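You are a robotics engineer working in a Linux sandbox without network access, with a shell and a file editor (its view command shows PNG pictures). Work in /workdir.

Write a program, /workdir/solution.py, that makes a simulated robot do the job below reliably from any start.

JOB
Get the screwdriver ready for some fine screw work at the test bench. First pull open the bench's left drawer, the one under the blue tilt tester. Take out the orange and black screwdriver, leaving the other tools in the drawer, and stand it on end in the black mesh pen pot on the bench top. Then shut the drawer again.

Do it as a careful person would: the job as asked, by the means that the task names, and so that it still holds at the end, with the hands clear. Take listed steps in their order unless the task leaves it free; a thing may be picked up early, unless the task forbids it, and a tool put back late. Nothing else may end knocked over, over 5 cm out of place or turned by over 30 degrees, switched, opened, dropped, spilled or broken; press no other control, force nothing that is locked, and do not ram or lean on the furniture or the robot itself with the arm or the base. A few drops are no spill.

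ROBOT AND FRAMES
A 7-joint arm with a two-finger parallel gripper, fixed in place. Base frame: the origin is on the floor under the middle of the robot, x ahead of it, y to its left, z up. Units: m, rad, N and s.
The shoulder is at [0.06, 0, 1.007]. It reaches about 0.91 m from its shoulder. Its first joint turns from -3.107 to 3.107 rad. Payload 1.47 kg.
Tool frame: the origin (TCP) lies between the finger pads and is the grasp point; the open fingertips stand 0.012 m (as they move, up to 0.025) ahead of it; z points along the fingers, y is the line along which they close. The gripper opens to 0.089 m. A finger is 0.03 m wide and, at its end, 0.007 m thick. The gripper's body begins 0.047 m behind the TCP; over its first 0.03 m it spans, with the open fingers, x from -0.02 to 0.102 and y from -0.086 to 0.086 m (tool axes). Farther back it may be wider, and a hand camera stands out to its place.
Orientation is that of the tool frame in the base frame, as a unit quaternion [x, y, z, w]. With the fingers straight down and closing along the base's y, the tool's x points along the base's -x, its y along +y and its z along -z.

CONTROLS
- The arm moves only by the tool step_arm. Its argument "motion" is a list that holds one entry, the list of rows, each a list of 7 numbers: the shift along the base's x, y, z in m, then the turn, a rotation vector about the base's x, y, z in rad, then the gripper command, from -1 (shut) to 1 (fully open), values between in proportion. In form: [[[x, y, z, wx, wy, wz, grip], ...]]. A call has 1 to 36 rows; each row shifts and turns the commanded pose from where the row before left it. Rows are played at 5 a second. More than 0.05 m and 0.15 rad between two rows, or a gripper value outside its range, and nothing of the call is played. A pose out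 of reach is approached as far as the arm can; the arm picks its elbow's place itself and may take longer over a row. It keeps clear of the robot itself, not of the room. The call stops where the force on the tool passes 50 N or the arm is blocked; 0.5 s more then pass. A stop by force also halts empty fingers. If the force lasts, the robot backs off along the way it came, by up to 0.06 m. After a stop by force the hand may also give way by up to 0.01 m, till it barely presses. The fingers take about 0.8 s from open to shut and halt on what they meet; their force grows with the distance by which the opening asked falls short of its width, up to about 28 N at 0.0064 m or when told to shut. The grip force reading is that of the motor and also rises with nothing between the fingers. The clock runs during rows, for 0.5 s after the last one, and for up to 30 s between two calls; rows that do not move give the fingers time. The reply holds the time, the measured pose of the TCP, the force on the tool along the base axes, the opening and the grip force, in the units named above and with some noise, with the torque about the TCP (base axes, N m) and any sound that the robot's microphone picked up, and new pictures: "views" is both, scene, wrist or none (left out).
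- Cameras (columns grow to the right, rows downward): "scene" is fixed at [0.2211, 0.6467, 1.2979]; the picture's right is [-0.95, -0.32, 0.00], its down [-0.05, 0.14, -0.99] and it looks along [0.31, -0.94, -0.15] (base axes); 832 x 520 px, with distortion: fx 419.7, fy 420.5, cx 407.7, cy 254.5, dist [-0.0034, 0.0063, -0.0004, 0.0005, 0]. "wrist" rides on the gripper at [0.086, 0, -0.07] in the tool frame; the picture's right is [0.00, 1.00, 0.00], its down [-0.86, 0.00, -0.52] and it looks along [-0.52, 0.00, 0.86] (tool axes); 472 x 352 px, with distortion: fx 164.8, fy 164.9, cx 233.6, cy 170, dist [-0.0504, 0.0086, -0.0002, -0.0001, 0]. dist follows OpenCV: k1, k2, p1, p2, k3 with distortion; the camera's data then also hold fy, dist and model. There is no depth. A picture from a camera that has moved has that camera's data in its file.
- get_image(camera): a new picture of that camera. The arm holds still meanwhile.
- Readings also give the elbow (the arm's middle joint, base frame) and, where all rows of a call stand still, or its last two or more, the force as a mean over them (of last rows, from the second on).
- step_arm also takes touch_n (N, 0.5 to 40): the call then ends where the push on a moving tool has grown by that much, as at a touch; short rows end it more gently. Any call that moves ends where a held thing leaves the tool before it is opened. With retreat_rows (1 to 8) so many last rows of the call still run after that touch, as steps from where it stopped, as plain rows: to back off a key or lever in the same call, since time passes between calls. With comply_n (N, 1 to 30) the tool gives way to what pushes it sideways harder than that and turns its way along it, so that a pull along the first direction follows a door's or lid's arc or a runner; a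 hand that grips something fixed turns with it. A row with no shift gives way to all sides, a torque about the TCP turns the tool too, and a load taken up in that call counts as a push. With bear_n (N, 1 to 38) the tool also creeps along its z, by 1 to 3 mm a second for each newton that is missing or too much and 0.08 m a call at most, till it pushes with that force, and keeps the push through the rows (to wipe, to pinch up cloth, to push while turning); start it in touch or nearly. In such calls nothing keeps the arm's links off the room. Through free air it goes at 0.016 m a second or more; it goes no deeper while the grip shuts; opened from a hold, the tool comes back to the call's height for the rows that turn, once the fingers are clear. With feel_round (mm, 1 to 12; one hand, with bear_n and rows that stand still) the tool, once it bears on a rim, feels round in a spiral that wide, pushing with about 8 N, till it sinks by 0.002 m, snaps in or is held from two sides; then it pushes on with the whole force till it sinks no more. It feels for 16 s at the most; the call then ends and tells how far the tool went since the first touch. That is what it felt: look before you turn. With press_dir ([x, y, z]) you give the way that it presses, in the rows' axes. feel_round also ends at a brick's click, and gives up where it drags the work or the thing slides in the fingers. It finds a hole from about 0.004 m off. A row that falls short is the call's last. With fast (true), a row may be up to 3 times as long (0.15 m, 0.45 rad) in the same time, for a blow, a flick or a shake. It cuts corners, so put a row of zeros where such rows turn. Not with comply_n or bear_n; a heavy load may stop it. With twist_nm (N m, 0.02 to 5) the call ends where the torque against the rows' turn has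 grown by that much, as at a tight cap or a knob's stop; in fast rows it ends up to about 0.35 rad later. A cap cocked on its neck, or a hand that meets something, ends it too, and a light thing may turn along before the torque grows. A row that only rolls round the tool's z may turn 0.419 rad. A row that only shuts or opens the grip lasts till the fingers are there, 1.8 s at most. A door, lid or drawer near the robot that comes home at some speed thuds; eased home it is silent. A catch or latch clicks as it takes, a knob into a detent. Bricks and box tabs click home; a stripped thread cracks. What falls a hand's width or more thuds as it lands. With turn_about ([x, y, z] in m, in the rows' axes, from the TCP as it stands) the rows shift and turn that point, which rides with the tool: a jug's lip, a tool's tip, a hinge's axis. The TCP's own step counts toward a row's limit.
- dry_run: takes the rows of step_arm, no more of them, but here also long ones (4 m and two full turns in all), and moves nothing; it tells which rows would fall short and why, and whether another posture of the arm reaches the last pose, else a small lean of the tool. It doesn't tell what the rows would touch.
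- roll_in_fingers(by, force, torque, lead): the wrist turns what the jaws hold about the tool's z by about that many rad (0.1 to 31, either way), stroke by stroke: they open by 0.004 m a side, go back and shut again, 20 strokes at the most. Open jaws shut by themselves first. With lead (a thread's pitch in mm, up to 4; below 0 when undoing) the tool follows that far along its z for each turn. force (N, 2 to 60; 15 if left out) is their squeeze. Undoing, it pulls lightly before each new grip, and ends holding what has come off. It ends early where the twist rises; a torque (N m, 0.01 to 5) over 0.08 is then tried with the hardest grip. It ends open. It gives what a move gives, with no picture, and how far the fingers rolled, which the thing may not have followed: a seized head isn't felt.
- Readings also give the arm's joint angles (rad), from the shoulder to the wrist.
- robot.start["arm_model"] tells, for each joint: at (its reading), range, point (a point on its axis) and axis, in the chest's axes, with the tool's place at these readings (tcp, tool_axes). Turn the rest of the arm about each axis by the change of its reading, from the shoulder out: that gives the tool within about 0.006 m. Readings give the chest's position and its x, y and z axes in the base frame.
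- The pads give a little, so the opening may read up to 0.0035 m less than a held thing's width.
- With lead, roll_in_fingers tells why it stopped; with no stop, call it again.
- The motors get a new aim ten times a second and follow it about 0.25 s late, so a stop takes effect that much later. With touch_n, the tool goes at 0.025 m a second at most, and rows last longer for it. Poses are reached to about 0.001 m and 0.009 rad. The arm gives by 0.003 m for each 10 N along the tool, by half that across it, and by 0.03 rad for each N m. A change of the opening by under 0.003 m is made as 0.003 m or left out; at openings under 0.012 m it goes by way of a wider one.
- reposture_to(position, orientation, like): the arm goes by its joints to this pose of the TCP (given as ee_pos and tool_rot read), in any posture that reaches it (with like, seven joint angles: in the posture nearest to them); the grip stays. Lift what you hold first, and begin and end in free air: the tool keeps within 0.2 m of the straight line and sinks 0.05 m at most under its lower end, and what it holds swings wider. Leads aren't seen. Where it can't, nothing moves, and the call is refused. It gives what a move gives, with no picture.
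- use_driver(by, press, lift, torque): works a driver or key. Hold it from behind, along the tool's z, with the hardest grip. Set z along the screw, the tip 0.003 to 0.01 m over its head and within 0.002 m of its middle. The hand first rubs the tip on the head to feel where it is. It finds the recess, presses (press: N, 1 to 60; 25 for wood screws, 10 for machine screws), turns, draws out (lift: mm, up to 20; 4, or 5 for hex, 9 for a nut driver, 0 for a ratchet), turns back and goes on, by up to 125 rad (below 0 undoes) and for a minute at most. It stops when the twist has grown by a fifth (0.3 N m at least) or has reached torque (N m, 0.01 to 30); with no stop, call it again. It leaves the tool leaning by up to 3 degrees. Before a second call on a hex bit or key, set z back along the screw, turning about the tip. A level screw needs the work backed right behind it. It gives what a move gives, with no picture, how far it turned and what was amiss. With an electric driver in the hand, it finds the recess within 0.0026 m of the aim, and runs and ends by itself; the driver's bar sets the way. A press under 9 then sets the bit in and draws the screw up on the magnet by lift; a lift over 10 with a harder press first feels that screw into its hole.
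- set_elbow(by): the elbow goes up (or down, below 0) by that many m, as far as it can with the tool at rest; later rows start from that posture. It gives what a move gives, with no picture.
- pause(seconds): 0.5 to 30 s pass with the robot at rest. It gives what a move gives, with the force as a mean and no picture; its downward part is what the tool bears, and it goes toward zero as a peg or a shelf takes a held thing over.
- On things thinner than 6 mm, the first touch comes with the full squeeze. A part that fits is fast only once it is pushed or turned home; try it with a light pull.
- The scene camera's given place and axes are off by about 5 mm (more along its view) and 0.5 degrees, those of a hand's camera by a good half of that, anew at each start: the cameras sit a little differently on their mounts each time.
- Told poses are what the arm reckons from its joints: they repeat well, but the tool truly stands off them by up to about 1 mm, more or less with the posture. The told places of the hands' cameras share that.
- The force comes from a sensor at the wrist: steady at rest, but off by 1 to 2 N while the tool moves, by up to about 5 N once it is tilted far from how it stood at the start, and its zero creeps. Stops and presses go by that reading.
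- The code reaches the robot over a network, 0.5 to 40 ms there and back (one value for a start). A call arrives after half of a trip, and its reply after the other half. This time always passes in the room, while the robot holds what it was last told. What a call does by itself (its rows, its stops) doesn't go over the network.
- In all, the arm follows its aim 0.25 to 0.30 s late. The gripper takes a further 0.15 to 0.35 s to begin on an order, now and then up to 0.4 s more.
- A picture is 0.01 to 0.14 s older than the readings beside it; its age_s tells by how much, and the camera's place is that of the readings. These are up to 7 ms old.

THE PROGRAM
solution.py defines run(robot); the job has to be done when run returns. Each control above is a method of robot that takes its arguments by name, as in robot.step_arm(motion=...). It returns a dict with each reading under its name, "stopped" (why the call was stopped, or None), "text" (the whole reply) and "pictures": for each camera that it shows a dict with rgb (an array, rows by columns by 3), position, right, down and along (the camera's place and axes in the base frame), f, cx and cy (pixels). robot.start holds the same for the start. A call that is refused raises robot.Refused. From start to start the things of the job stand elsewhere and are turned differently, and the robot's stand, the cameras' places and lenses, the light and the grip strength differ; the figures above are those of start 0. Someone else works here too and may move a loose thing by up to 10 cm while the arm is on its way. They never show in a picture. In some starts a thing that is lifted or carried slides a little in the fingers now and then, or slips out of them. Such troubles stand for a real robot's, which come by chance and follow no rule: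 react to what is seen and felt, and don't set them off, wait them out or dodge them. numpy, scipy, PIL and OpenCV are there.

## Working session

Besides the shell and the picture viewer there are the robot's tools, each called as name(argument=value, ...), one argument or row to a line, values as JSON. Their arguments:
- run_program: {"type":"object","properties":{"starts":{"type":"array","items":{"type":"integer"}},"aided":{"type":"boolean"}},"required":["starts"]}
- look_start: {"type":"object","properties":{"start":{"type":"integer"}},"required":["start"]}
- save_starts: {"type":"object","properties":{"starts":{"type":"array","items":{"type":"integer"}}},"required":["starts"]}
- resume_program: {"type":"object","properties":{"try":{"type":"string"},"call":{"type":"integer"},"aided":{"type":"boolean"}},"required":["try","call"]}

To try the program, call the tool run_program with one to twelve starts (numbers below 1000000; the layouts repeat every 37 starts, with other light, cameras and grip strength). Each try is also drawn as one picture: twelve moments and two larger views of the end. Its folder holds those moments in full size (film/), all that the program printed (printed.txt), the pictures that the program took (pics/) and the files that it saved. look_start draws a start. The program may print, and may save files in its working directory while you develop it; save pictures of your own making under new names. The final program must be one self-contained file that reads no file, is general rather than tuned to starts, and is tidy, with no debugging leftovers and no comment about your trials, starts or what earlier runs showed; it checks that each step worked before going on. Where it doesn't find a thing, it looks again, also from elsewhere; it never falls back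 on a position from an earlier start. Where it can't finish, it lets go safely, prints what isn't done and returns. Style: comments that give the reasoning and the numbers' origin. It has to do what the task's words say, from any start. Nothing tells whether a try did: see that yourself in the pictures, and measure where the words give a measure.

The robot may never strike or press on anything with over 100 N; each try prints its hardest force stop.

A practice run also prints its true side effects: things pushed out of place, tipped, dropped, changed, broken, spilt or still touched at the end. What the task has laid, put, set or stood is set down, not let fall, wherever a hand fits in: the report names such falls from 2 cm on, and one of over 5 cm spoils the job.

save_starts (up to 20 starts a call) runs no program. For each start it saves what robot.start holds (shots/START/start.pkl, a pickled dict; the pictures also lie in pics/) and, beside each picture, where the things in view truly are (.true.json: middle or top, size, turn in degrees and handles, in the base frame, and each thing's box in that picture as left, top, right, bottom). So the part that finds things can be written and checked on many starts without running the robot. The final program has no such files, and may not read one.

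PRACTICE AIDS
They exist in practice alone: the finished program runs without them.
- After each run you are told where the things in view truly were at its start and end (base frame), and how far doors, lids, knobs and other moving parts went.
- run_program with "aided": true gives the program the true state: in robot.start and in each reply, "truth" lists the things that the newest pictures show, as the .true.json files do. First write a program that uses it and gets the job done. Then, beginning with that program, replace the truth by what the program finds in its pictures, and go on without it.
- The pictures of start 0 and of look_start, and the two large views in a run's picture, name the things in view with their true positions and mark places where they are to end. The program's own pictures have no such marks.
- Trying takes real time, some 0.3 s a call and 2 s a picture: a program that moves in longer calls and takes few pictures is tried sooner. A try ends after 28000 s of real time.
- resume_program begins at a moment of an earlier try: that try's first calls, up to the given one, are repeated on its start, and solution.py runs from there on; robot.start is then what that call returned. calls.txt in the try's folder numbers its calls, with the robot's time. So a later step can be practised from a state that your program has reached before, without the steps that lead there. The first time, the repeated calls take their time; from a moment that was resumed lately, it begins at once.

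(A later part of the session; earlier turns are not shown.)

```bash
cd /workdir && ls -la . src && cat mk_dev.sh && wc -l src/* && cat src/h_job*
```

```text
.:
total 272
drwxr-xr-x 10 agent agent  4096 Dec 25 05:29 .
drwxr-xr-x 22 root  root   4096 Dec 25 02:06 ..
drwxr-xr-x  2 agent agent  4096 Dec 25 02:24 __pycache__
-rw-r--r--  1 agent agent  2174 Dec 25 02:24 base.py
-rw-r--r--  1 agent agent  1398 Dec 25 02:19 cam.py
-rw-r--r--  1 agent agent  2471 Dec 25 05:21 dev.py
-rw-r--r--  1 agent agent   348 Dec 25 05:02 finds.py
-rw-r--r--  1 agent agent  1371 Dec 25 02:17 kin.py
-rw-r--r--  1 agent agent   621 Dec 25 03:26 lab.py
-rw-r--r--  1 agent agent   141 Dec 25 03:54 mk_aided.sh
-rw-r--r--  1 agent agent   142 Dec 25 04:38 mk_dev.sh
-rw-r--r--  1 agent agent   611 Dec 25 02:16 mont.py
drwxr-xr-x  4 agent agent  4096 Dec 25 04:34 old
drwxr-xr-x  2 agent agent  4096 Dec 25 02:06 pics
-rw-r--r--  1 agent agent  2702 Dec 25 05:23 plan_test.py
-rw-r--r--  1 agent agent   434 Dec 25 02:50 recmont.py
drwxr-xr-x 64 agent agent  4096 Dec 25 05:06 runs
drwxr-xr-x 39 agent agent  4096 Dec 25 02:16 shots
-rw-r--r--  1 agent agent 67288 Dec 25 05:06 solution.py
drwxr-xr-x  2 agent agent  4096 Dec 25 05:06 src
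drwxr-xr-x  3 agent agent  4096 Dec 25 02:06 start0
-rw-r--r--  1 agent agent   279 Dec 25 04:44 sumlog.sh
-rw-r--r--  1 agent agent   779 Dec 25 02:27 t1.py
-rw-r--r--  1 agent agent  1093 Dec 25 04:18 t10.py
-rw-r--r--  1 agent agent  1239 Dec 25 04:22 t11.py
-rw-r--r--  1 agent agent   842 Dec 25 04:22 t12.py
-rw-r--r--  1 agent agent   662 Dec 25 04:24 t13.py
-rw-r--r--  1 agent agent   830 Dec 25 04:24 t14.py
-rw-r--r--  1 agent agent   598 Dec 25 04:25 t15.py
-rw-r--r--  1 agent agent   549 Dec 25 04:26 t16.py
-rw-r--r--  1 agent agent  1284 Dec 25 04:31 t17.py
-rw-r--r--  1 agent agent  1461 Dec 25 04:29 t18.py
-rw-r--r--  1 agent agent   824 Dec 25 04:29 t19.py
-rw-r--r--  1 agent agent   991 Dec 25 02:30 t2.py
-rw-r--r--  1 agent agent   892 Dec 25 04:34 t20.py
-rw-r--r--  1 agent agent   851 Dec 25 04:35 t21.py
-rw-r--r--  1 agent agent   898 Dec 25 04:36 t22.py
-rw-r--r--  1 agent agent   418 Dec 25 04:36 t23.py
-rw-r--r--  1 agent agent   668 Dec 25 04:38 t24.py
-rw-r--r--  1 agent agent   627 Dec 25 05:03 t25.py
-rw-r--r--  1 agent agent   727 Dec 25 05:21 t26.py
-rw-r--r--  1 agent agent   828 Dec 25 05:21 t27.py
-rw-r--r--  1 agent agent   842 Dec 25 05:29 t28.py
-rw-r--r--  1 agent agent  1776 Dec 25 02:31 t3.py
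-rw-r--r--  1 agent agent   816 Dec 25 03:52 t4.py
-rw-r--r--  1 agent agent   800 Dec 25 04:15 t5.py
-rw-r--r--  1 agent agent  1561 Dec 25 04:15 t6.py
-rw-r--r--  1 agent agent  1067 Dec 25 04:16 t7.py
-rw-r--r--  1 agent agent   265 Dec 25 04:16 t8.py
-rw-r--r--  1 agent agent   645 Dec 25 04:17 t9.py
-rw-r--r--  1 agent agent   933 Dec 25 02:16 tab.py
drwxr-xr-x  2 agent agent  4096 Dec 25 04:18 v

src:
total 128
drwxr-xr-x  2 agent agent  4096 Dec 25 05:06 .
drwxr-xr-x 10 agent agent  4096 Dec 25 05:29 ..
-rw-r--r--  1 agent agent  3120 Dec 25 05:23 a_geom.py
-rw-r--r--  1 agent agent  4959 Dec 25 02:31 b_arm.py
-rw-r--r--  1 agent agent  3505 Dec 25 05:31 c_room.py
-rw-r--r--  1 agent agent  7815 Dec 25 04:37 d_move.py
-rw-r--r--  1 agent agent  5469 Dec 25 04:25 e_cam.py
-rw-r--r--  1 agent agent 15252 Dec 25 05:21 e_see.py
-rw-r--r--  1 agent agent  8382 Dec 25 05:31 f_plan.py
-rw-r--r--  1 agent agent  6561 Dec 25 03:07 g_job_aided.py
-rw-r--r--  1 agent agent 18462 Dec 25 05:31 h_job.py
-rw-r--r--  1 agent agent  1605 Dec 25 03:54 i_aided.py
-rw-r--r--  1 agent agent   321 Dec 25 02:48 x1.py
-rw-r--r--  1 agent agent  1867 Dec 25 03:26 x2.py
-rw-r--r--  1 agent agent  3975 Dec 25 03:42 x3.py
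-rw-r--r--  1 agent agent   842 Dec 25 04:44 x_drop.py
-rw-r--r--  1 agent agent  1830 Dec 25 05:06 x_lift.py
-rw-r--r--  1 agent agent   264 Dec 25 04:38 y_dev.py
-rw-r--r--  1 agent agent  1410 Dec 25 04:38 z_dev.py
cd /workdir/src; for f in a_geom z_dev b_arm c_room e_cam e_see d_move f_plan h_job y_dev $1; do cat $f.py; echo; echo; done > ../solution.py
   80 src/a_geom.py
   90 src/b_arm.py
   66 src/c_room.py
  159 src/d_move.py
  107 src/e_cam.py
  277 src/e_see.py
  161 src/f_plan.py
  170 src/g_job_aided.py
  381 src/h_job.py
   36 src/i_aided.py
    7 src/x1.py
   39 src/x2.py
   79 src/x3.py
   15 src/x_drop.py
   30 src/x_lift.py
   12 src/y_dev.py
   29 src/z_dev.py
 1738 total
BY_HANDLE = 0.14  # further out, the handle comes too near the robot's stand; the front panel is held from above instead


class Job(Mover):

    def __init__(self, robot):
        super().__init__(robot)
        self.held = None      # the screwdriver's (butt, direction) in the tool frame
        self.way_back = []    # poses that would lay it down again
        self.misses = 0       # grips that have failed in a row

    def go(self, options, purpose, **more):
        index = self.begin(options, **more)
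        if index is None:
            raise Trouble(f"the arm has no clear way to {purpose}")
        return index

    def view(self, x, y, z, pitch):
        self.go([(abs(yaw) / 30, [(np.array([x, y, z]), pitched(pitch, Z, yaw))]) for yaw in (0, -15, 15, -30, 30)],
                "a place to look from")
        return self.look()

    def pinch(self, thickness, what):
        """Shuts the fingers and checks by their opening that they hold what they should, and nothing more."""
        self.grip(0)
        log('pinch', what, self.width, self.reply['contact_force'])  # DEV
        if abs(self.width - thickness) > 0.001 + thickness / 5:
            raise Trouble(f"the fingers did not close on the {what}")

    def back_off(self, opening, by):
        self.commanded = self.measured
        self.grip(opening)
        self.move(backed(self.pose, by), speed=0.1)

    # The bench and the pot

    def find_bench(self):
        """Looks round from high up and near the robot until the bench shows, then measures it from in front."""
        below = self.arm.shoulder * [1, 1, 0]
        cameras = [Camera(self.robot.start)]
        likely = unit(search_bench(cameras, below)[0].origin - below)
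        for degrees in (0, 60, -60, 120, -120, 180):
            out = turn(Z, degrees) @ likely
            self.bench = None
            if self.begin([(0, [(below + out * 0.38 + Z * 1.25, tool_axes(out - 0.9 * Z, Z))])]) is None:
                continue
            cameras.append(self.look())
            bench, area = search_bench(cameras, below)
            log('search', bench.place, area)  # DEV
            if area > 0.045:  # about half of what a full view gives
                self.bench = bench
                return self.measure_bench()
        raise Trouble("the test bench is nowhere to be seen")

    def measure_bench(self):
        """One picture from above tells where the top's borders lie; one from low down tells how far off they are."""
        self.grip(OPEN)
        replies = []
        for place in ((-0.12, -0.17, 1.12, 45), (0, -0.17, 0.95, 25)):
            self.view(*place)
            replies.append(self.reply)
            self.mount = mount_error([Camera(reply) for reply in replies])
            self.bench.put(fit_bench([Camera(reply, None, self.mount) for reply in replies], self.bench))
            log('bench', self.bench.place, self.mount * 1000)  # DEV

    def find_pot(self):
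        """Sets the pot's place, looking along the bench if need be. Returns the two pictures that show it."""
        bench = self.bench
        for x in ([] if bench.pot is None else [bench.pot[0]]) + [0.1, 0.35, -0.15]:
            cameras = [self.view(x + aside, -0.16, 1.1, 30) for aside in (-0.05, -0.18)]
            pot = locate_pot(cameras, np.array([x, 0.05]), 0.2)
            if pot is not None:
                bench.pot = pot
                return cameras
        raise Trouble("the pen pot is nowhere to be seen")

    # The drawer

    def slide_by_handle(self, goal):
        bench, options = self.bench, []
        for side, yaw in product((X, -X), (0, -12, 12, -24, 24)):
            R = pitched(12, side, yaw)  # any steeper and the hand would meet the top's overhang
            at, end = (backed((Z * BAR - Y * out, R), 0.003) for out in (bench.opened, goal))
            options.append((abs(yaw) / 30, [backed(at, 0.06), at, end, backed(end, 0.05)]))
        self.grip(0.036)
        before, at, end, _ = options[self.go(options, "the drawer's handle")][1]
        try:
            self.reach(before, at, touch_n=6)
            self.pinch(0.012, "drawer's handle")
            self.move(end if goal else shifted(end, -Y * 0.015), speed=0.06, comply_n=10, touch_n=25)
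            self.commanded = self.measured
            home = not goal and self.move(shifted(self.pose, Y * 0.03), speed=0.02, touch_n=10)  # until the frame stops it
            bench.opened += at[0][1] - self.pose[0][1]
            log('slid', self.pose[0], self.width, self.reply['contact_force'], self.reply['stopped'])  # DEV
            if self.width < 0.007 or abs(bench.opened - goal) > 0.012 or not (goal or home):
                raise Trouble("the drawer did not follow the hand")
        finally:
            self.back_off(0.036, 0.05)

    def slide_by_panel(self, goal):
        bench, options = self.bench, []
        middle = (PANEL_FACE + PANEL_BACK) / 2
        for side, x in product((X, -X), (0, -0.1, -0.2)):
            at, end = ((np.array([x, middle - out, PANEL_TOP - 0.002]), tool_axes(-Z, side))
                       for out in (bench.opened, goal))
            options.append((abs(x) * 4, [backed(at, 0.06), at, end, backed(end, 0.06)]))
        self.grip(0.046)
        blocks = bench.blocks(opened=max(goal, bench.opened))
        before, at, end, _ = options[self.go(options, "the drawer's front", blocks=blocks)][1]
        try:
            self.reach(before, at, touch_n=6)
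            self.pinch(0.02, "drawer's front")
            self.grip(0.027)  # a loose hold cannot bind on the runners
            self.move(end, touch_n=12)
            log('panel', self.pose[0], self.reply['contact_force'], self.reply['stopped'])  # DEV
            self.pinch(0.02, "drawer's front")
            bench.opened = middle - self.pose[0][1]
            if abs(bench.opened - goal) > 0.02:
                raise Trouble("the drawer stuck on its way")
        finally:
            self.back_off(0.046, 0.06)

    def slide_drawer(self, goal):
        """Opens or shuts the drawer. After a mishap the bench is measured afresh."""
        for tries_left in (2, 1, 0):
            try:
                if goal and self.bench.opened < BY_HANDLE - 0.012:
                    self.slide_by_handle(BY_HANDLE)
                if goal or self.bench.opened > BY_HANDLE + 0.02:
                    self.slide_by_panel(goal or BY_HANDLE)
                if not goal:
                    self.slide_by_handle(0)
                return
            except Trouble:
                log('!!!', sys.exc_info()[1])  # DEV
                if not tries_left:
                    raise
                self.measure_bench()

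    # The screwdriver

    def find_screwdriver(self):
        """Three pictures of the drawer; if it is not there, more of the drawer's back and of the top."""
        bench, cameras = self.bench, []
        self.grip(OPEN)
        for places in ([(-0.02, -0.29, 1.02, 62), (-0.14, -0.27, 0.99, 58), (0.12, -0.27, 0.99, 58)],
                       [(-0.1, -0.2, 0.94, 20), (0.1, -0.2, 0.94, 20)],
                       [(bench.pot[0] + aside, -0.2, 1.08, 20) for aside in (-0.2, -0.05, 0.1)]):
            cameras += [self.view(*place) for place in places]
            driver = locate_driver(cameras)
            if driver:
                bench.tools = other_tools(cameras[:3], bench, driver)
                log('driver', *driver, len(bench.tools))  # DEV
                return driver
        raise Trouble("the screwdriver is nowhere to be seen")

    def approach(self, driver, grasp):
        """Steers the open fingers round the screwdriver by two closer looks; returns where it lies."""
        at = grasp.pose
        self.grip(grasp.opening)
        for back, allowed in ((APPROACH, 0.015), (0.05, 0.008)):
            self.reach(backed(at, back), touch_n=5)
            now = fit_close(self.look(), driver)
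            if now is None or ends_apart(now, driver) > allowed:
                raise Trouble("the screwdriver is not where it was")
            spin = least_turn(driver[1], now[1])
            at, driver = (now[0] + spin @ (at[0] - driver[0]), spin @ at[1]), now
        if self.move(backed(at, 0.03), at, speed=0.015, touch_n=4):
            short = np.linalg.norm(self.pose[0] - at[0])
            log('touched short by', short, grasp.overlap, self.reply['contact_force'])  # DEV
            if short > max(0.002, grasp.overlap - 0.003):
                raise Trouble("the fingers met something above the screwdriver")
            self.reach(backed(self.pose, 0.0005))
        return driver

    def take(self, driver, grasp):
        driver = self.approach(driver, grasp)
        self.pinch(grasp.thickness, "screwdriver")
        butt, d = seen_from(self.pose, driver)
        self.hold((butt * [1, 0, 1], unit(d * [1, 0, 1])))  # the pads centre it
        self.way_back, self.misses = [self.pose], 0
        return driver

    def hold(self, grip):
        self.held = grip
        self.load = driver_spheres(*grip) if grip else np.zeros((0, 4))

    def carry(self, *poses, **options):
        """A move with the screwdriver, which may slip out on the way."""
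        stopped = self.move(*poses, **options)
        if self.width < SHAFT / 3:
            log('LOST', stopped)  # DEV
            raise Trouble("the screwdriver slipped out of the fingers")
        if stopped and "touch_n" not in options:
            raise Trouble(f"the arm was stopped ({stopped})")
        return stopped

    def look_in_hand(self):
        """Finds how the screwdriver now sits in the fingers, as it may have slid."""
        camera = self.look()
        grip = fit_held(camera, self.held)
        if grip is None or self.width < SHAFT / 3:
            raise Trouble("the screwdriver has slid too far in the fingers")
        self.hold(grip)
        return camera

    def drag(self, driver):
        """Pulls the screwdriver a little way over the floor, towards the drawer's middle."""
        choices = dragging_grasps(self.bench, driver)[:8]
        aside = across(driver[1])[:, 0]
        aside *= 0.025 * np.sign(aside @ (-Y * TRAVEL / 2 - driver[0] - driver[1] * ON_SHAFT))
        self.grip(0.02)
        index = self.go([(g.cost, [backed(g.pose, APPROACH), g.pose, shifted(g.pose, aside)]) for g in choices],
                        "the screwdriver")
        log('drag', seen_from(choices[index].pose, driver), choices[index][2:], choices[index].pose[1][:, 2])  # DEV
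        self.approach(driver, choices[index])
        self.grip(0)
        log('   width', self.width)  # DEV
        self.move(shifted(self.pose, aside), touch_n=8)
        self.back_off(0.015, APPROACH)

    def shift(self, driver):
        """Lays the screwdriver away from the drawer's walls and other tools, if there is a grip for that."""
        choices, places = shifting_grasps(self.bench, driver), landings(self.bench, driver)[:150]
        options, chosen = [], []
        for grasp in choices[min(self.misses, len(choices) // 2):][:6]:  # a grip that has failed is not tried again
            for cost, path in islice(shifts(self.bench, driver, grasp, places), 0, 16, 5):
                options.append((grasp.cost + cost, [backed(grasp.pose, APPROACH), grasp.pose, *path]))
                chosen.append(grasp)
        self.grip(0.02)
        index = self.begin(options)
        if index is None:
            return False
        grasp, path = chosen[index], options[index][1][2:]
        log('shift', seen_from(grasp.pose, driver), grasp[2:], grasp.pose[1][:, 2], path[-1][0] - grasp.pose[0])  # DEV
        self.take(driver, grasp)
        correction = self.pose[0] - grasp.pose[0]
        up, over, down = (shifted(pose, correction) for pose in path)
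        self.carry(up, over, speed=0.06)
        self.carry(shifted(down, -Z * 0.002), speed=0.02, touch_n=3)
        self.hold(None)
        self.back_off(grasp.opening, APPROACH)
        return True

    def pick(self, driver):
        """Lifts the screwdriver out, if there is a grip in which it can go all the way into the pot."""
        bench, options, chosen = self.bench, [], []
        walls = bench.blocks(floor=False)
        for grasp in carrying_grasps(bench, driver)[:8]:
            at = grasp.pose
            grip, out = seen_from(at, driver), way_out(at, driver)
            load = np.vstack([self.body, driver_spheres(*grip)])
            if path_gap([at] + out, load, walls) > min(0.002, path_gap([at], load, walls) - 0.002):
                for cost, _, path, rest in carries(bench, out[-1], grip, self.body):
                    options.append((grasp.cost + cost, [backed(at, APPROACH), at] + out + path[1:] + rest))
                    chosen.append(grasp)
        self.grip(0.02)
        index = self.begin(options)
        if index is None:
            return False
        log('pick', seen_from(chosen[index].pose, driver), chosen[index][2:], chosen[index].pose[1][:, 2])  # DEV
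        driver = self.take(driver, chosen[index])
        out = way_out(self.pose, driver)
        self.way_back = out[::-1] + self.way_back
        self.carry(*out)
        self.look_in_hand()
        return True

    def sight_pot(self):
        """Carries the screwdriver to where the camera sees the pot, which may have been moved. Returns the heading."""
        bench = self.bench
        for side in (1, -1, 1, -1):
            ways = list(carries(bench, self.pose, self.held, self.body, side))
            index = self.begin([(cost, path + rest) for cost, _, path, rest in ways], reluctance=2)
            if index is None:
                continue
            _, heading, path, _ = ways[index]
            log('heading', heading)  # DEV
            self.carry(*path[1:])
            pot = locate_pot([self.look_in_hand()], bench.pot, 0.13)
            if pot is not None:
                moved, bench.pot = np.linalg.norm(pot - bench.pot), pot
                if moved < 0.03:
                    return heading
        raise Trouble("the pen pot cannot be seen or reached")

    def put_in_pot(self):
        entered = None
        for _ in range(4):
            heading, pot = self.sight_pot(), self.bench.pot
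            self.carry(*way_in(self.held, pot, heading)[:2], speed=0.1)
            self.look_in_hand()
            self.carry(way_in(self.held, pot, heading)[1])
            low = standing(self.held, pot, heading, TOP + POT_FLOOR + 0.015)
            if not self.carry(low, touch_n=3):
                # The pot should now show round the handle. That is hard to see, so it will also do that the pot
                # was found in the same place before and after a trial entry.
                unmoved = entered is not None and np.linalg.norm(pot - entered) < 0.012
                entered = pot
                if unmoved or locate_pot([self.look()], pot, 0.012, least=0.2) is not None:
                    if self.carry(shifted(low, -Z * 0.03), speed=0.006, touch_n=2):
                        log('down', carried_by(self.pose, self.held)[0], self.reply['contact_force'])  # DEV
                        self.hold(None)
                        self.grip(0.03)  # it tips softly against the rim
                        return self.back_off(OPEN, 0.09)
            self.leave_pot()
        raise Trouble("the screwdriver would not go into the pen pot")

    def leave_pot(self):
        self.carry(shifted(self.pose, Z * max(0, OVER_RIM - carried_by(self.pose, self.held)[0][2])), speed=0.06)
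        self.carry(shifted(self.pose, -Y * 0.1))

    def free_hand(self):
        """Lays what the hand holds back where it came from, and withdraws."""
        self.commanded = self.measured
        if self.held and self.width > SHAFT / 3:
            with suppress(Trouble):
                if self.pose[0][2] > TOP + POT_HEIGHT and self.pose[0][1] > EDGE - 0.05:
                    self.leave_pot()
                if self.pose[0][2] > PANEL_TOP and len(self.way_back) > 1:
                    self.go([(0, self.way_back)], "the drawer")
                    self.carry(*self.way_back[:-1], touch_n=8)
                self.carry(self.way_back[-1], touch_n=4)
        self.hold(None)
        self.back_off(min(OPEN, max(self.asked_width, self.width + 0.01)), 0.08)

    def stands_in_pot(self):
        """Whether two pictures agree on the orange collar in the pot's mouth."""
        self.grip(OPEN)
        points = orange_points(self.find_pot())
        log('in pot?', [np.round(p - np.r_[self.bench.pot, 0], 3) for p in points if np.linalg.norm(p[:2] - self.bench.pot) < 0.1])  # DEV
        return any(self.bench.in_pot(p) and p[2] > TOP + 0.06 for p in points)

    def stand_screwdriver(self):
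        """Goes on until the screwdriver is seen to stand in the pot; where one way to grip it fails, tries the next."""
        bench, why = self.bench, "it could not be gripped well"
        for _ in range(25):
            driver = self.find_screwdriver()
            if bench.in_pot(driver[0] + driver[1] * COLLAR) and abs(driver[1][2]) > 0.8:
                return
            bench.filled = False
            try:
                if self.misses % 6 < 2 and self.pick(driver):
                    try:
                        self.put_in_pot()
                    finally:
                        self.free_hand()
                        bench.filled = True
                elif not (self.misses % 6 < 4 and self.shift(driver)):
                    self.drag(driver)
            except Trouble as trouble:
                log('!!!', trouble)  # DEV
                why = str(trouble)
                self.misses += 1
                self.free_hand()
            if bench.filled and self.stands_in_pot():
                return
            if self.misses > 11:
                break
        raise Trouble(why)


def run(robot):
    job = Job(robot)
    try:
        job.find_bench()
        job.find_pot()
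        job.slide_drawer(TRAVEL)
    except (Trouble, robot.Refused) as trouble:
        print(f"Not done: the drawer is not open, and the screwdriver is not in the pen pot: {trouble}.")
        return
    try:
        job.stand_screwdriver()
    except (Trouble, robot.Refused) as trouble:
        job.free_hand()
        print(f"Not done: the screwdriver does not stand in the pen pot: {trouble}.")
    try:
        job.slide_drawer(0)
        job.view(0, -0.2, 1.0, 25)  # the hand ends clear of everything
    except (Trouble, robot.Refused) as trouble:
        print(f"Not done: the drawer is not shut: {trouble}.")
```

```bash
cd /workdir && cat src/a_geom.py src/z_dev.py src/b_arm.py src/c_room.py src/d_move.py src/y_dev.py src/x_drop.py
```

```text
from collections import namedtuple
from contextlib import suppress
from functools import cached_property
from itertools import combinations, islice, permutations, product

import cv2
import numpy as np
from scipy.ndimage import map_coordinates
from scipy.optimize import minimize
from scipy.spatial.transform import Rotation

X, Y, Z = np.eye(3)
OPEN = 0.0888  # the gripper's full opening


def unit(v):
    return np.asarray(v, float) / np.linalg.norm(v)


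def turn(axis, degrees):
    return Rotation.from_rotvec(unit(axis) * np.radians(degrees)).as_matrix()


def least_turn(a, b):
    """The rotation that takes direction a to direction b the shortest way."""
    axis = np.cross(a, b)
    return turn(axis + 1e-12, np.degrees(np.arctan2(np.linalg.norm(axis), a @ b)))


def rotvec(R):
    return Rotation.from_matrix(R).as_rotvec()


def tool_axes(fingers, camera_side):
    """The orientation with z along `fingers` and x as near as can be to `camera_side`."""
    z = unit(fingers)
    x = unit(camera_side - z * (camera_side @ z))
    return np.column_stack([x, np.cross(z, x), z])


def between(a, b, shift=0.025, angle=0.1):
    """Even steps of a straight move from pose a (left out) to pose b."""
    d, w = b[0] - a[0], rotvec(b[1] @ a[1].T)
    n = int(max(1, np.ceil(np.linalg.norm(d) / shift), np.ceil(np.linalg.norm(w) / angle)))
    return [(a[0] + d * k / n, Rotation.from_rotvec(w * k / n).as_matrix() @ a[1]) for k in range(1, n + 1)]


def along(poses, **steps):
    return [poses[0]] + [s for a, b in zip(poses, poses[1:]) for s in between(a, b, **steps)]


def beads(a, b, r0, r1=None, n=2):
    """Spheres (x, y, z, radius) in a row."""
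    return np.linspace([*a, r0], [*b, r0 if r1 is None else r1], n)


def fingertip(width):
    """How far the tips stand ahead of the TCP: they swing on 0.055 m links, 0.012 open to 0.025 shut."""
    return np.sqrt(0.055 ** 2 - (width / 2 - 0.009) ** 2) - 0.030


def hand_spheres(width):
    """The gripper and its camera at an opening, in the tool frame."""
    tip, y = fingertip(width), width / 2
    parts = []
    for side in (-1, 1):
        for x in (-0.011, 0, 0.011):
            parts.append(beads((x, side * (y + 0.004), tip - 0.004), (x, side * (y + 0.006), tip - 0.035),
                               0.004, 0.006, 5))
        for x in (-0.006, 0.006):
            parts.append(beads((x, side * (y + 0.012), tip - 0.043), (x, side * (y + 0.028), tip - 0.063),
                               0.010, 0.013, 3))
            parts.append(beads((x, side * (y + 0.028), tip - 0.075), (x, side * 0.042, -0.09), 0.013))
        parts.append(beads((0, side * 0.02, -0.085), (0, side * 0.012, -0.135), 0.036, 0.04, 3))
        parts.append(beads((0, side * 0.012, -0.066), (0, side * 0.034, -0.066), 0.021))
        parts.append(beads((0.087, side * 0.006, -0.073), (0.089, side * 0.006, -0.083), 0.018))
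    parts.append(beads((0.075, 0, -0.088), (0.045, 0, -0.11), 0.012, n=3))
    parts.append(beads((-0.04, 0, -0.105), (-0.04, 0, -0.125), 0.022))
    parts.append(beads((0, 0, -0.17), (0, 0, -0.25), 0.055, 0.046, 4))
    return np.vstack(parts)
import pickle, sys
np.set_printoptions(precision=3, suppress=True, linewidth=250)
REC = []
def log(*a):
    with open('log.txt', 'a') as f: print(*a, file=f)
def truth(reply, name):
    x = [t for t in reply.get('truth') or [] if name in t['name']]
    return x[0] if x else None
def true_driver(reply, bench):
    t = truth(reply, 'screwdriver')
    if t is None: return None
    c, h = bench.local(np.array(t['centre'])), bench.local(np.array(t['handles'][0]))
    d = unit(c - h)
    return c - d * LENGTH / 2, d
def true_pot(reply, bench):
    t = truth(reply, 'pot')
    return t and bench.local(np.array(t['centre']))[:2]
def record(m):
    f=sys._getframe(2); names=[]
    while f and len(names)<3:
        if f.f_code.co_name not in ('view','<listcomp>'): names.append(f.f_code.co_name)
        f=f.f_back
    label=names[0]+('/'+names[1] if names[0]=='look_in_hand' else '')
    REC.append((label, m.reply['pictures']['wrist'], m.reply.get('truth'), m.bench.place if m.bench else None, m.bench.opened if m.bench else 0, m.measured, m.width))
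    if m.bench and m.reply.get('truth'):
        d = true_driver(m.reply, m.bench); P, R = m.pose
        log('SNAP', len(REC) - 1, label, 't', m.reply['t'], 'drv', *(d or ()), 'inhand', *(((d[0] - P) @ R, d[1] @ R) if d and m.asked_width == 0 else ()), 'pot', true_pot(m.reply, m.bench))
    else:
        log('SNAP', len(REC) - 1, label, 't', m.reply['t'])
class Arm:
    """Kinematics for whole batches of postures (rows of seven joint angles)."""

    def __init__(self, start):
        model, chest = start["arm_model"], np.array(start["chest position"])
        self.at, self.range = np.array(model["at"]), np.array(model["range"])
        self.points = np.array(model["point"]) + chest
        self.axes = np.array([unit(a) for a in model["axis"]])
        self.tcp = np.array(model["tcp"]) + chest
        self.tool = Rotation.from_quat(start["tool_rot"]).as_matrix()
        self.shoulder = self.points[1]
        self.cross = [np.cross(a, np.eye(3)).T for a in self.axes]

    def forward(self, Q):
        """TCP, orientation, and each joint's point and axis."""
        R, t = np.tile(np.eye(3), (len(Q), 1, 1)), np.zeros((len(Q), 3))
        points, axes = [], []
        for i, K in enumerate(self.cross):
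            points.append(R @ self.points[i] + t)
            axes.append(R @ self.axes[i])
            angle = (Q[:, i] - self.at[i])[:, None, None]
            R = R @ (np.eye(3) + np.sin(angle) * K + (1 - np.cos(angle)) * (K @ K))
            t = points[-1] - R @ self.points[i]
        return R @ self.tcp + t, R @ self.tool, np.stack(points, 1), np.stack(axes, 1)

    def towards(self, Q, pose, damping=1e-6):
        """One step of least joint motion to the pose; also the error that it sets out to remove."""
        p, R, points, axes = self.forward(Q)
        J = np.concatenate([np.cross(axes, p[:, None] - points), axes], 2)
        error = np.hstack([pose[0] - p, rotvec(pose[1] @ R.transpose(0, 2, 1))])
        step = J @ np.linalg.solve(J.transpose(0, 2, 1) @ J + damping * np.eye(6), error[..., None])
        return step[..., 0], np.linalg.norm(error, axis=1)

    def postures(self, pose, seeds=150):
        """Many different postures that reach the pose."""
        Q = np.random.default_rng(0).uniform(*self.range.T, (seeds, 7))
        for _ in range(30):
            step, error = self.towards(Q, pose, 1e-4)
            Q = Q + step / np.maximum(1, np.abs(step).max(1, keepdims=True) / 0.6)
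            Q = (Q + np.pi) % (2 * np.pi) - np.pi
        return Q[(error < 1e-3) & (self.joint_room(Q) > 0.1)]

    def follow(self, Q, poses):
        """The postures along a path. step_arm takes the least joint motion, so they can be foretold."""
        trail, strain = [], np.zeros(len(Q))
        for pose in poses:
            before = Q
            for _ in range(2):
                step, error = self.towards(Q, pose)
                Q = Q + np.clip(step, -0.5, 0.5)
            strain = np.maximum(strain, np.abs(Q - before).max(1) + 10 * error)
            trail.append(Q)
        return np.stack(trail, 1), strain

    def joint_room(self, Q):
        return np.minimum(Q - self.range[:, 0], self.range[:, 1] - Q).min(-1)

    def link_spheres(self, Q):
        """Centres and radii of spheres round upper arm, elbow, forearm and wrist."""
        _, _, P, A = self.forward(Q)
        shoulder, elbow, wrist = P[:, 1], P[:, 3], P[:, 4]
        balls = [(shoulder + A[:, 1] * 0.085, 0.06), (shoulder + A[:, 2] * 0.11 + A[:, 1] * 0.085, 0.06),
                 (shoulder + A[:, 2] * 0.12, 0.06), (shoulder + A[:, 2] * 0.21, 0.055),
                 (elbow, 0.06), (elbow - A[:, 3] * 0.09, 0.06),
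                 (wrist - A[:, 4] * 0.29 - A[:, 3] * 0.085, 0.06), (wrist - A[:, 4] * 0.25 - A[:, 3] * 0.02, 0.055),
                 (wrist - A[:, 4] * 0.17, 0.05), (wrist - A[:, 4] * 0.09 + A[:, 5] * 0.03, 0.055),
                 (wrist + A[:, 5] * 0.045, 0.05), (wrist - A[:, 5] * 0.02, 0.05)]
        return np.stack([c for c, _ in balls], 1), np.array([r for _, r in balls])

    def own_gap(self, links, radii, hand, hand_radii):
        """Least gap of forearm and hand to the upper arm and to the stand (column, plate, camera mast)."""
        far = np.concatenate([links[:, 8:], hand], 1)
        far_radii = np.r_[radii[8:], hand_radii]
        upper = np.linalg.norm(far[:, :, None] - links[:, None, :4], axis=-1) - far_radii[:, None] - radii[:4]
        sx, sy, sz = self.shoulder
        plate = sz - 0.267
        stand = np.array([[sx, sy, 0, sx, sy, sz + 0.01, 0.065], [-0.14, -0.135, 0, 0.155, 0.215, plate, 0],
                          [-0.11, 0.175, 0, -0.11, 0.175, 1.7, 0.04], [-0.11, 0.175, 1.55, -0.05, 0.175, 1.7, 0.1]])
        return np.minimum.reduce([upper.min((1, 2)), gap(far, far_radii, stand),
                                  gap(links[:, 3:8], radii[3:8], stand[1:])])


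def gap(centres, radii, blocks):
    """Least gap between spheres (last but one axis) and blocks: rows of low corner, high corner, rounding."""
    least = np.full(centres.shape[:-2], np.inf)
    for block in blocks:
        out = np.maximum(block[:3] - centres, centres - block[3:6])
        distance = np.linalg.norm(np.maximum(out, 0), axis=-1) + np.minimum(out.max(-1), 0)
        least = np.minimum(least, (distance - radii).min(-1) - block[6])
    return least
# Bench frame: origin on the floor under the shut drawer's handle, x to the right along the bench,
# y into the bench, z up. The furniture's own measures were triangulated from hand camera pictures.
TOP, EDGE, LEFT_END = 0.900, -0.020, -0.392  # the top's height, front edge and left end
TOP_UNDERSIDE = 0.868
TESTER, TESTER_FRONT = (-0.335, 0.104), 0.055 # the blue tilt tester's two ends and its front
BAR = 0.798                                  # the handle bar's height; it is 0.012 thick
PANEL_FACE, PANEL_BACK, PANEL_TOP = 0.038, 0.057, 0.858
FLOOR, SIDE, SIDE_TOP = 0.747, 0.278, 0.832  # the drawer's floor, and its side walls' inner face and top
TRAVEL = 0.415
POT_RADIUS, POT_HEIGHT, POT_FLOOR = 0.040, 0.098, 0.004
LENGTH, HANDLE = 0.204, 0.102                # the screwdriver, and its handle
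LYING, DIP = 0.014, 0.056                    # at rest: the height of its handle's middle, the slope down to its tip


class Bench:
    """Where the bench stands, how far its drawer is out, and what the arm has to keep clear of."""

    def __init__(self, x, y, degrees):
        self.put((x, y, degrees))
        self.opened = 0.0
        self.pot = None
        self.filled = False            # whether the screwdriver may be standing in the pot
        self.tools = np.zeros((0, 4))  # spheres over the other tools in the drawer

    def put(self, place):
        self.place = np.array(place, float)
        self.origin, self.axes = np.r_[self.place[:2], 0], turn(Z, self.place[2])

    def to_base(self, pose):
        return self.origin + self.axes @ pose[0], self.axes @ pose[1]

    def local(self, points):
        return (points - self.origin) @ self.axes

    def in_pot(self, point):
        """Whether a point lies in the pot, or as far over it as the collar of a screwdriver in it can."""
        return np.linalg.norm(point[:2] - self.pot) < POT_RADIUS and 0 < point[2] - TOP < 0.14

    def blocks(self, opened=None, floor=True):
        out = self.opened if opened is None else opened
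        rows = [[LEFT_END, EDGE, TOP_UNDERSIDE, 2, 1, TOP, 0], [-0.37, PANEL_FACE, 0, 2, 1, TOP, 0],
                [0.45, -0.01, 0.78, 2, 1, 0.81, 0], [-3, 0.7, 0, 3, 1, 3, 0],   # other handles, wall
                [-0.34, 0.05, TOP, 0.11, 1, 0.95, 0], [0.2, 0.05, TOP, 2, 1, 0.96, 0],  # instruments
                [-0.33, 0.08, TOP, 2, 1, 0.99, 0], [-0.33, 0.17, TOP, 2, 1, 1.08, 0]]
        rows += [[-0.29, PANEL_FACE - out, 0.73, 0.29, PANEL_BACK - out, PANEL_TOP, 0],
                 [-0.065, -out, BAR, 0.065, PANEL_FACE - out, BAR, 0.007],
                 [-0.3, PANEL_FACE - out, 0.73, -SIDE, 1, SIDE_TOP, 0],
                 [SIDE, PANEL_FACE - out, 0.73, 0.3, 1, SIDE_TOP, 0]]
        if floor:
            rows.append([-0.29, PANEL_FACE - out, 0.73, 0.29, 1, FLOOR, 0])
        if self.pot is None:  # it may stand anywhere
            rows.append([LEFT_END, EDGE, TOP, 2, 1, TOP + POT_HEIGHT, 0])
        else:
            rows.append([*(self.pot - 0.03), TOP, *(self.pot + 0.03), TOP + POT_HEIGHT - 0.01, 0.012])
        if self.filled:
            rows.append([*(self.pot - 0.035), TOP + POT_HEIGHT, *(self.pot + 0.035), TOP + LENGTH - 0.01, 0.02])
        return np.array(rows, float)


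def sweep(poses, spheres):
    """The centres of spheres that ride with the tool, at each of the poses."""
    return np.array([p + spheres[:, :3] @ R.T for p, R in poses])


def path_gap(poses, spheres, blocks):
    return gap(sweep(along(poses), spheres), spheres[:, 3], blocks).min()
class Trouble(Exception):
    """A step did not work."""


STILL = [0.0] * 6


class Mover:
    """Moves the arm. Poses are (position, orientation matrix) in the bench frame."""

    def __init__(self, robot):
        self.robot, self.arm = robot, Arm(robot.start)
        self.bench = None
        self.mount = np.zeros(3)
        self.asked_width = OPEN
        self.load = np.zeros((0, 4))  # spheres round what is held, in the tool frame
        self.body = np.array([s for s in hand_spheres(0.05) if s[3] > 0.012])
        self.note(robot.start, resync=True)

    def note(self, reply, resync=False):
        self.reply = reply
        self.q = np.array(reply["joint angles"])
        self.measured = np.array(reply["ee_pos"]), Rotation.from_quat(reply["tool_rot"]).as_matrix()
        if resync or reply["stopped"]:
            self.commanded = self.measured
        return reply

    def to_base(self, pose):
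        return self.bench.to_base(pose) if self.bench else pose

    @property
    def pose(self):
        return self.bench.local(self.measured[0]), self.bench.axes.T @ self.measured[1]

    @property
    def width(self):
        return self.reply["width"]

    def play(self, rows, **options):
        grip = float(np.clip(2 * self.asked_width / OPEN - 1, -1, 1))
        for first in range(0, len(rows), 36):
            part = [[*map(float, row), grip] for row in rows[first:first + 36]]
            reply = self.robot.step_arm(motion=[part], **options)
            self.note(reply)
            if reply["stopped"]:
                break
        return reply["stopped"]

    def move(self, *poses, speed=0.15, **options):
        """Straight moves through the poses; returns why the arm stopped early, if it did."""
        path = along([self.commanded] + [self.to_base(p) for p in poses], shift=speed / 5, angle=0.12)
        self.commanded = path[-1]
        return self.play([np.r_[b[0] - a[0], rotvec(b[1] @ a[1].T)] for a, b in zip(path, path[1:])], **options)

    def reach(self, *poses, **options):
        """A move that has to get to its end."""
        stopped = self.move(*poses, **options)
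        if stopped or np.linalg.norm(self.measured[0] - self.commanded[0]) > 0.008:
            self.commanded = self.measured
            raise Trouble(f"the hand did not get there ({stopped or 'out of reach'})")

    def grip(self, width):
        self.asked_width = width
        self.play([STILL] * 3)

    def look(self):
        """A hand camera picture with the arm at rest, as pictures lag behind the readings."""
        self.play([STILL] * 2, views="wrist")
        record(self)  # DEV
        return Camera(self.reply, self.bench, self.mount)

    def ease(self, trail, blocks, hand=None):
        """How comfortable rows of postures are at their worst: 1 is ample, below 0 will not do."""
        count, steps, _ = trail.shape
        Q = trail.reshape(-1, 7)
        p, R, _, _ = self.arm.forward(Q)
        links, radii = self.arm.link_spheres(Q)
        body = p[:, None] + self.body[:, :3] @ R.transpose(0, 2, 1)
        # The spheres are up to 0.02 m too big where the arm folds, and up to 0.02 m too small elsewhere.
        marks = [(self.arm.joint_room(Q) - 0.03) / 0.25,
                 (self.arm.own_gap(links, radii, body, self.body[:, 3]) + 0.015) / 0.05]
        if self.bench:
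            marks.append((gap(self.bench.local(links), radii, blocks) - 0.02) / 0.04)
            if hand is not None:
                centres = self.bench.local(p[:, None] + hand[:, :3] @ R.transpose(0, 2, 1))
                marks.append((gap(centres, hand[:, 3], blocks) - 0.008) / 0.015)
        else:
            marks.append((p[:, 2] - 1.12) / 0.05)  # nothing is known of the room: stay above all furniture
        return np.minimum.reduce(marks).reshape(count, steps).min(1)

    def rate(self, Q, poses, blocks):
        """The ease of a path of straight moves when begun in each of the postures Q."""
        trail, strain = self.arm.follow(Q, along([self.to_base(p) for p in poses]))
        # Near a singular posture the joints race, and the arm may come out on another branch.
        return np.minimum(self.ease(trail, blocks), (0.4 - strain) / 0.15)

    def route(self, goal, blocks):
        """Postures through which the joints can run straight to the goal, or None."""
        hand = np.vstack([hand_spheres(self.asked_width), self.load])

        def ease(starts, ends):
            share = np.linspace(0, 1, 24)[1:, None]
            return self.ease(starts[:, None] * (1 - share) + ends[:, None] * share, blocks, hand)

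        here = self.q[None]
        needed = min(0.3, self.ease(here[None], blocks, hand)[0] - 0.05)
        if ease(here, goal[None])[0] > needed:
            return [goal]
        spread = np.linspace(0.2, 1.0, 120)[:, None] * np.random.default_rng(1).normal(size=(120, 7))
        vias = (self.q + goal) / 2 + spread
        vias = vias[self.ease(vias[:, None], blocks, hand) > 0.5]
        if len(vias):
            fine = np.minimum(ease(np.tile(here, (len(vias), 1)), vias), ease(vias, np.tile(goal, (len(vias), 1))))
            if fine.max() > needed:
                return [vias[np.argmax(fine > needed)], goal]
        return None

    def swing(self, postures):
        """Goes by the joints, in pieces short enough that the tool keeps to the way that was checked."""
        for goal in postures:
            pieces = int(np.ceil(np.abs(goal - self.q).max() - 0.02))
            for q in np.linspace(self.q, goal, pieces + 1)[1:]:
                p, R, _, _ = self.arm.forward(q[None])
                self.note(self.robot.reposture_to(position=p[0].tolist(), like=q.tolist(),
                                                  orientation=Rotation.from_matrix(R[0]).as_quat().tolist()))
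                self.commanded = self.measured
                if np.abs(self.q - q).max() > 0.1 or self.reply['stopped']: log('   swing off', q, self.q - q, self.reply['stopped'])  # DEV
                if self.reply["stopped"]:
                    raise Trouble(f"the arm was stopped ({self.reply['stopped']})")

    def begin(self, options, blocks=None, reluctance=0.25):
        """Of the (cost, poses) options, goes to the start of the best in a posture that lasts; returns its index."""
        around = self.bench.blocks() if self.bench else None
        blocks = around if blocks is None else blocks
        found = []
        for index, (cost, poses) in sorted(enumerate(options), key=lambda o: o[1][0]):
            if found and cost > sorted(f[0] for f in found)[:4][-1]:
                break
            first = self.to_base(poses[0])
            near, strain = self.arm.follow(self.q[None], between(self.measured, first))
            Q = np.vstack([near[strain < 1, -1], self.arm.postures(first)])
            if len(Q):
                ease = self.rate(Q, poses, blocks)
                total = cost + 3 * (1 - np.minimum(ease, 1)) + reluctance * np.linalg.norm(Q - self.q, axis=1)
                found += [(total[k], index, Q[k]) for k in np.argsort(total)[:6] if ease[k] > 0.25]
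        for total, index, q in sorted(found, key=lambda f: f[0])[:16]:
            way = self.route(q, around)
            try:
                if way:
                    self.swing(way)
                    # The arm may settle with its elbow elsewhere than asked, so the path is rated afresh.
                    ease = self.rate(self.q[None], options[index][1], blocks)[0]
                    log('begin', index, len(options), 'cost %.2f total %.2f ease %.2f' % (options[index][0], total, ease), q, len(way), self.reply['t'])  # DEV
                    if ease > 0.1:
                        return index
            except self.robot.Refused:
                log('refused', sys.exc_info()[1])  # DEV
                continue
        return None


_run = run
def run(robot):
    import time, traceback
    try:
        _run(robot)
    except Exception:
        log('!!! CRASH', traceback.format_exc()); raise
    finally:
        log('CPU', time.process_time())
        pickle.dump(REC, open('rec.pkl', 'wb'))
_carry = Job.carry
DROP = {'rng': None, 'left': 3, 'at': None, 'n': 0}
def carry(self, *poses, **options):
    D = DROP
    if D['rng'] is None: D['rng'] = np.random.default_rng(int(self.robot.start['pictures']['wrist']['rgb'].sum()))
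    who = sys._getframe(1).f_code.co_name
    if who == 'pick': D['at'] = D['rng'].choice(['pick', 'sight_pot', 'sight_pot', 'put_in_pot']) if D['left'] else None
    if who == D['at']:
        D['at'] = None; D['left'] -= 1
        path = along([self.pose, *poses]); k = D['rng'].integers(max(1, len(path) // 4), len(path) - (2 if who == 'put_in_pot' else 0))
        _carry(self, *path[1:k + 1]); log('TESTDROP', who, k, len(path), *carried_by(self.pose, self.held))
        self.grip(0.02); self.grip(0)
        return _carry(self, self.pose)
    return _carry(self, *poses, **options)
Job.carry = carry
```

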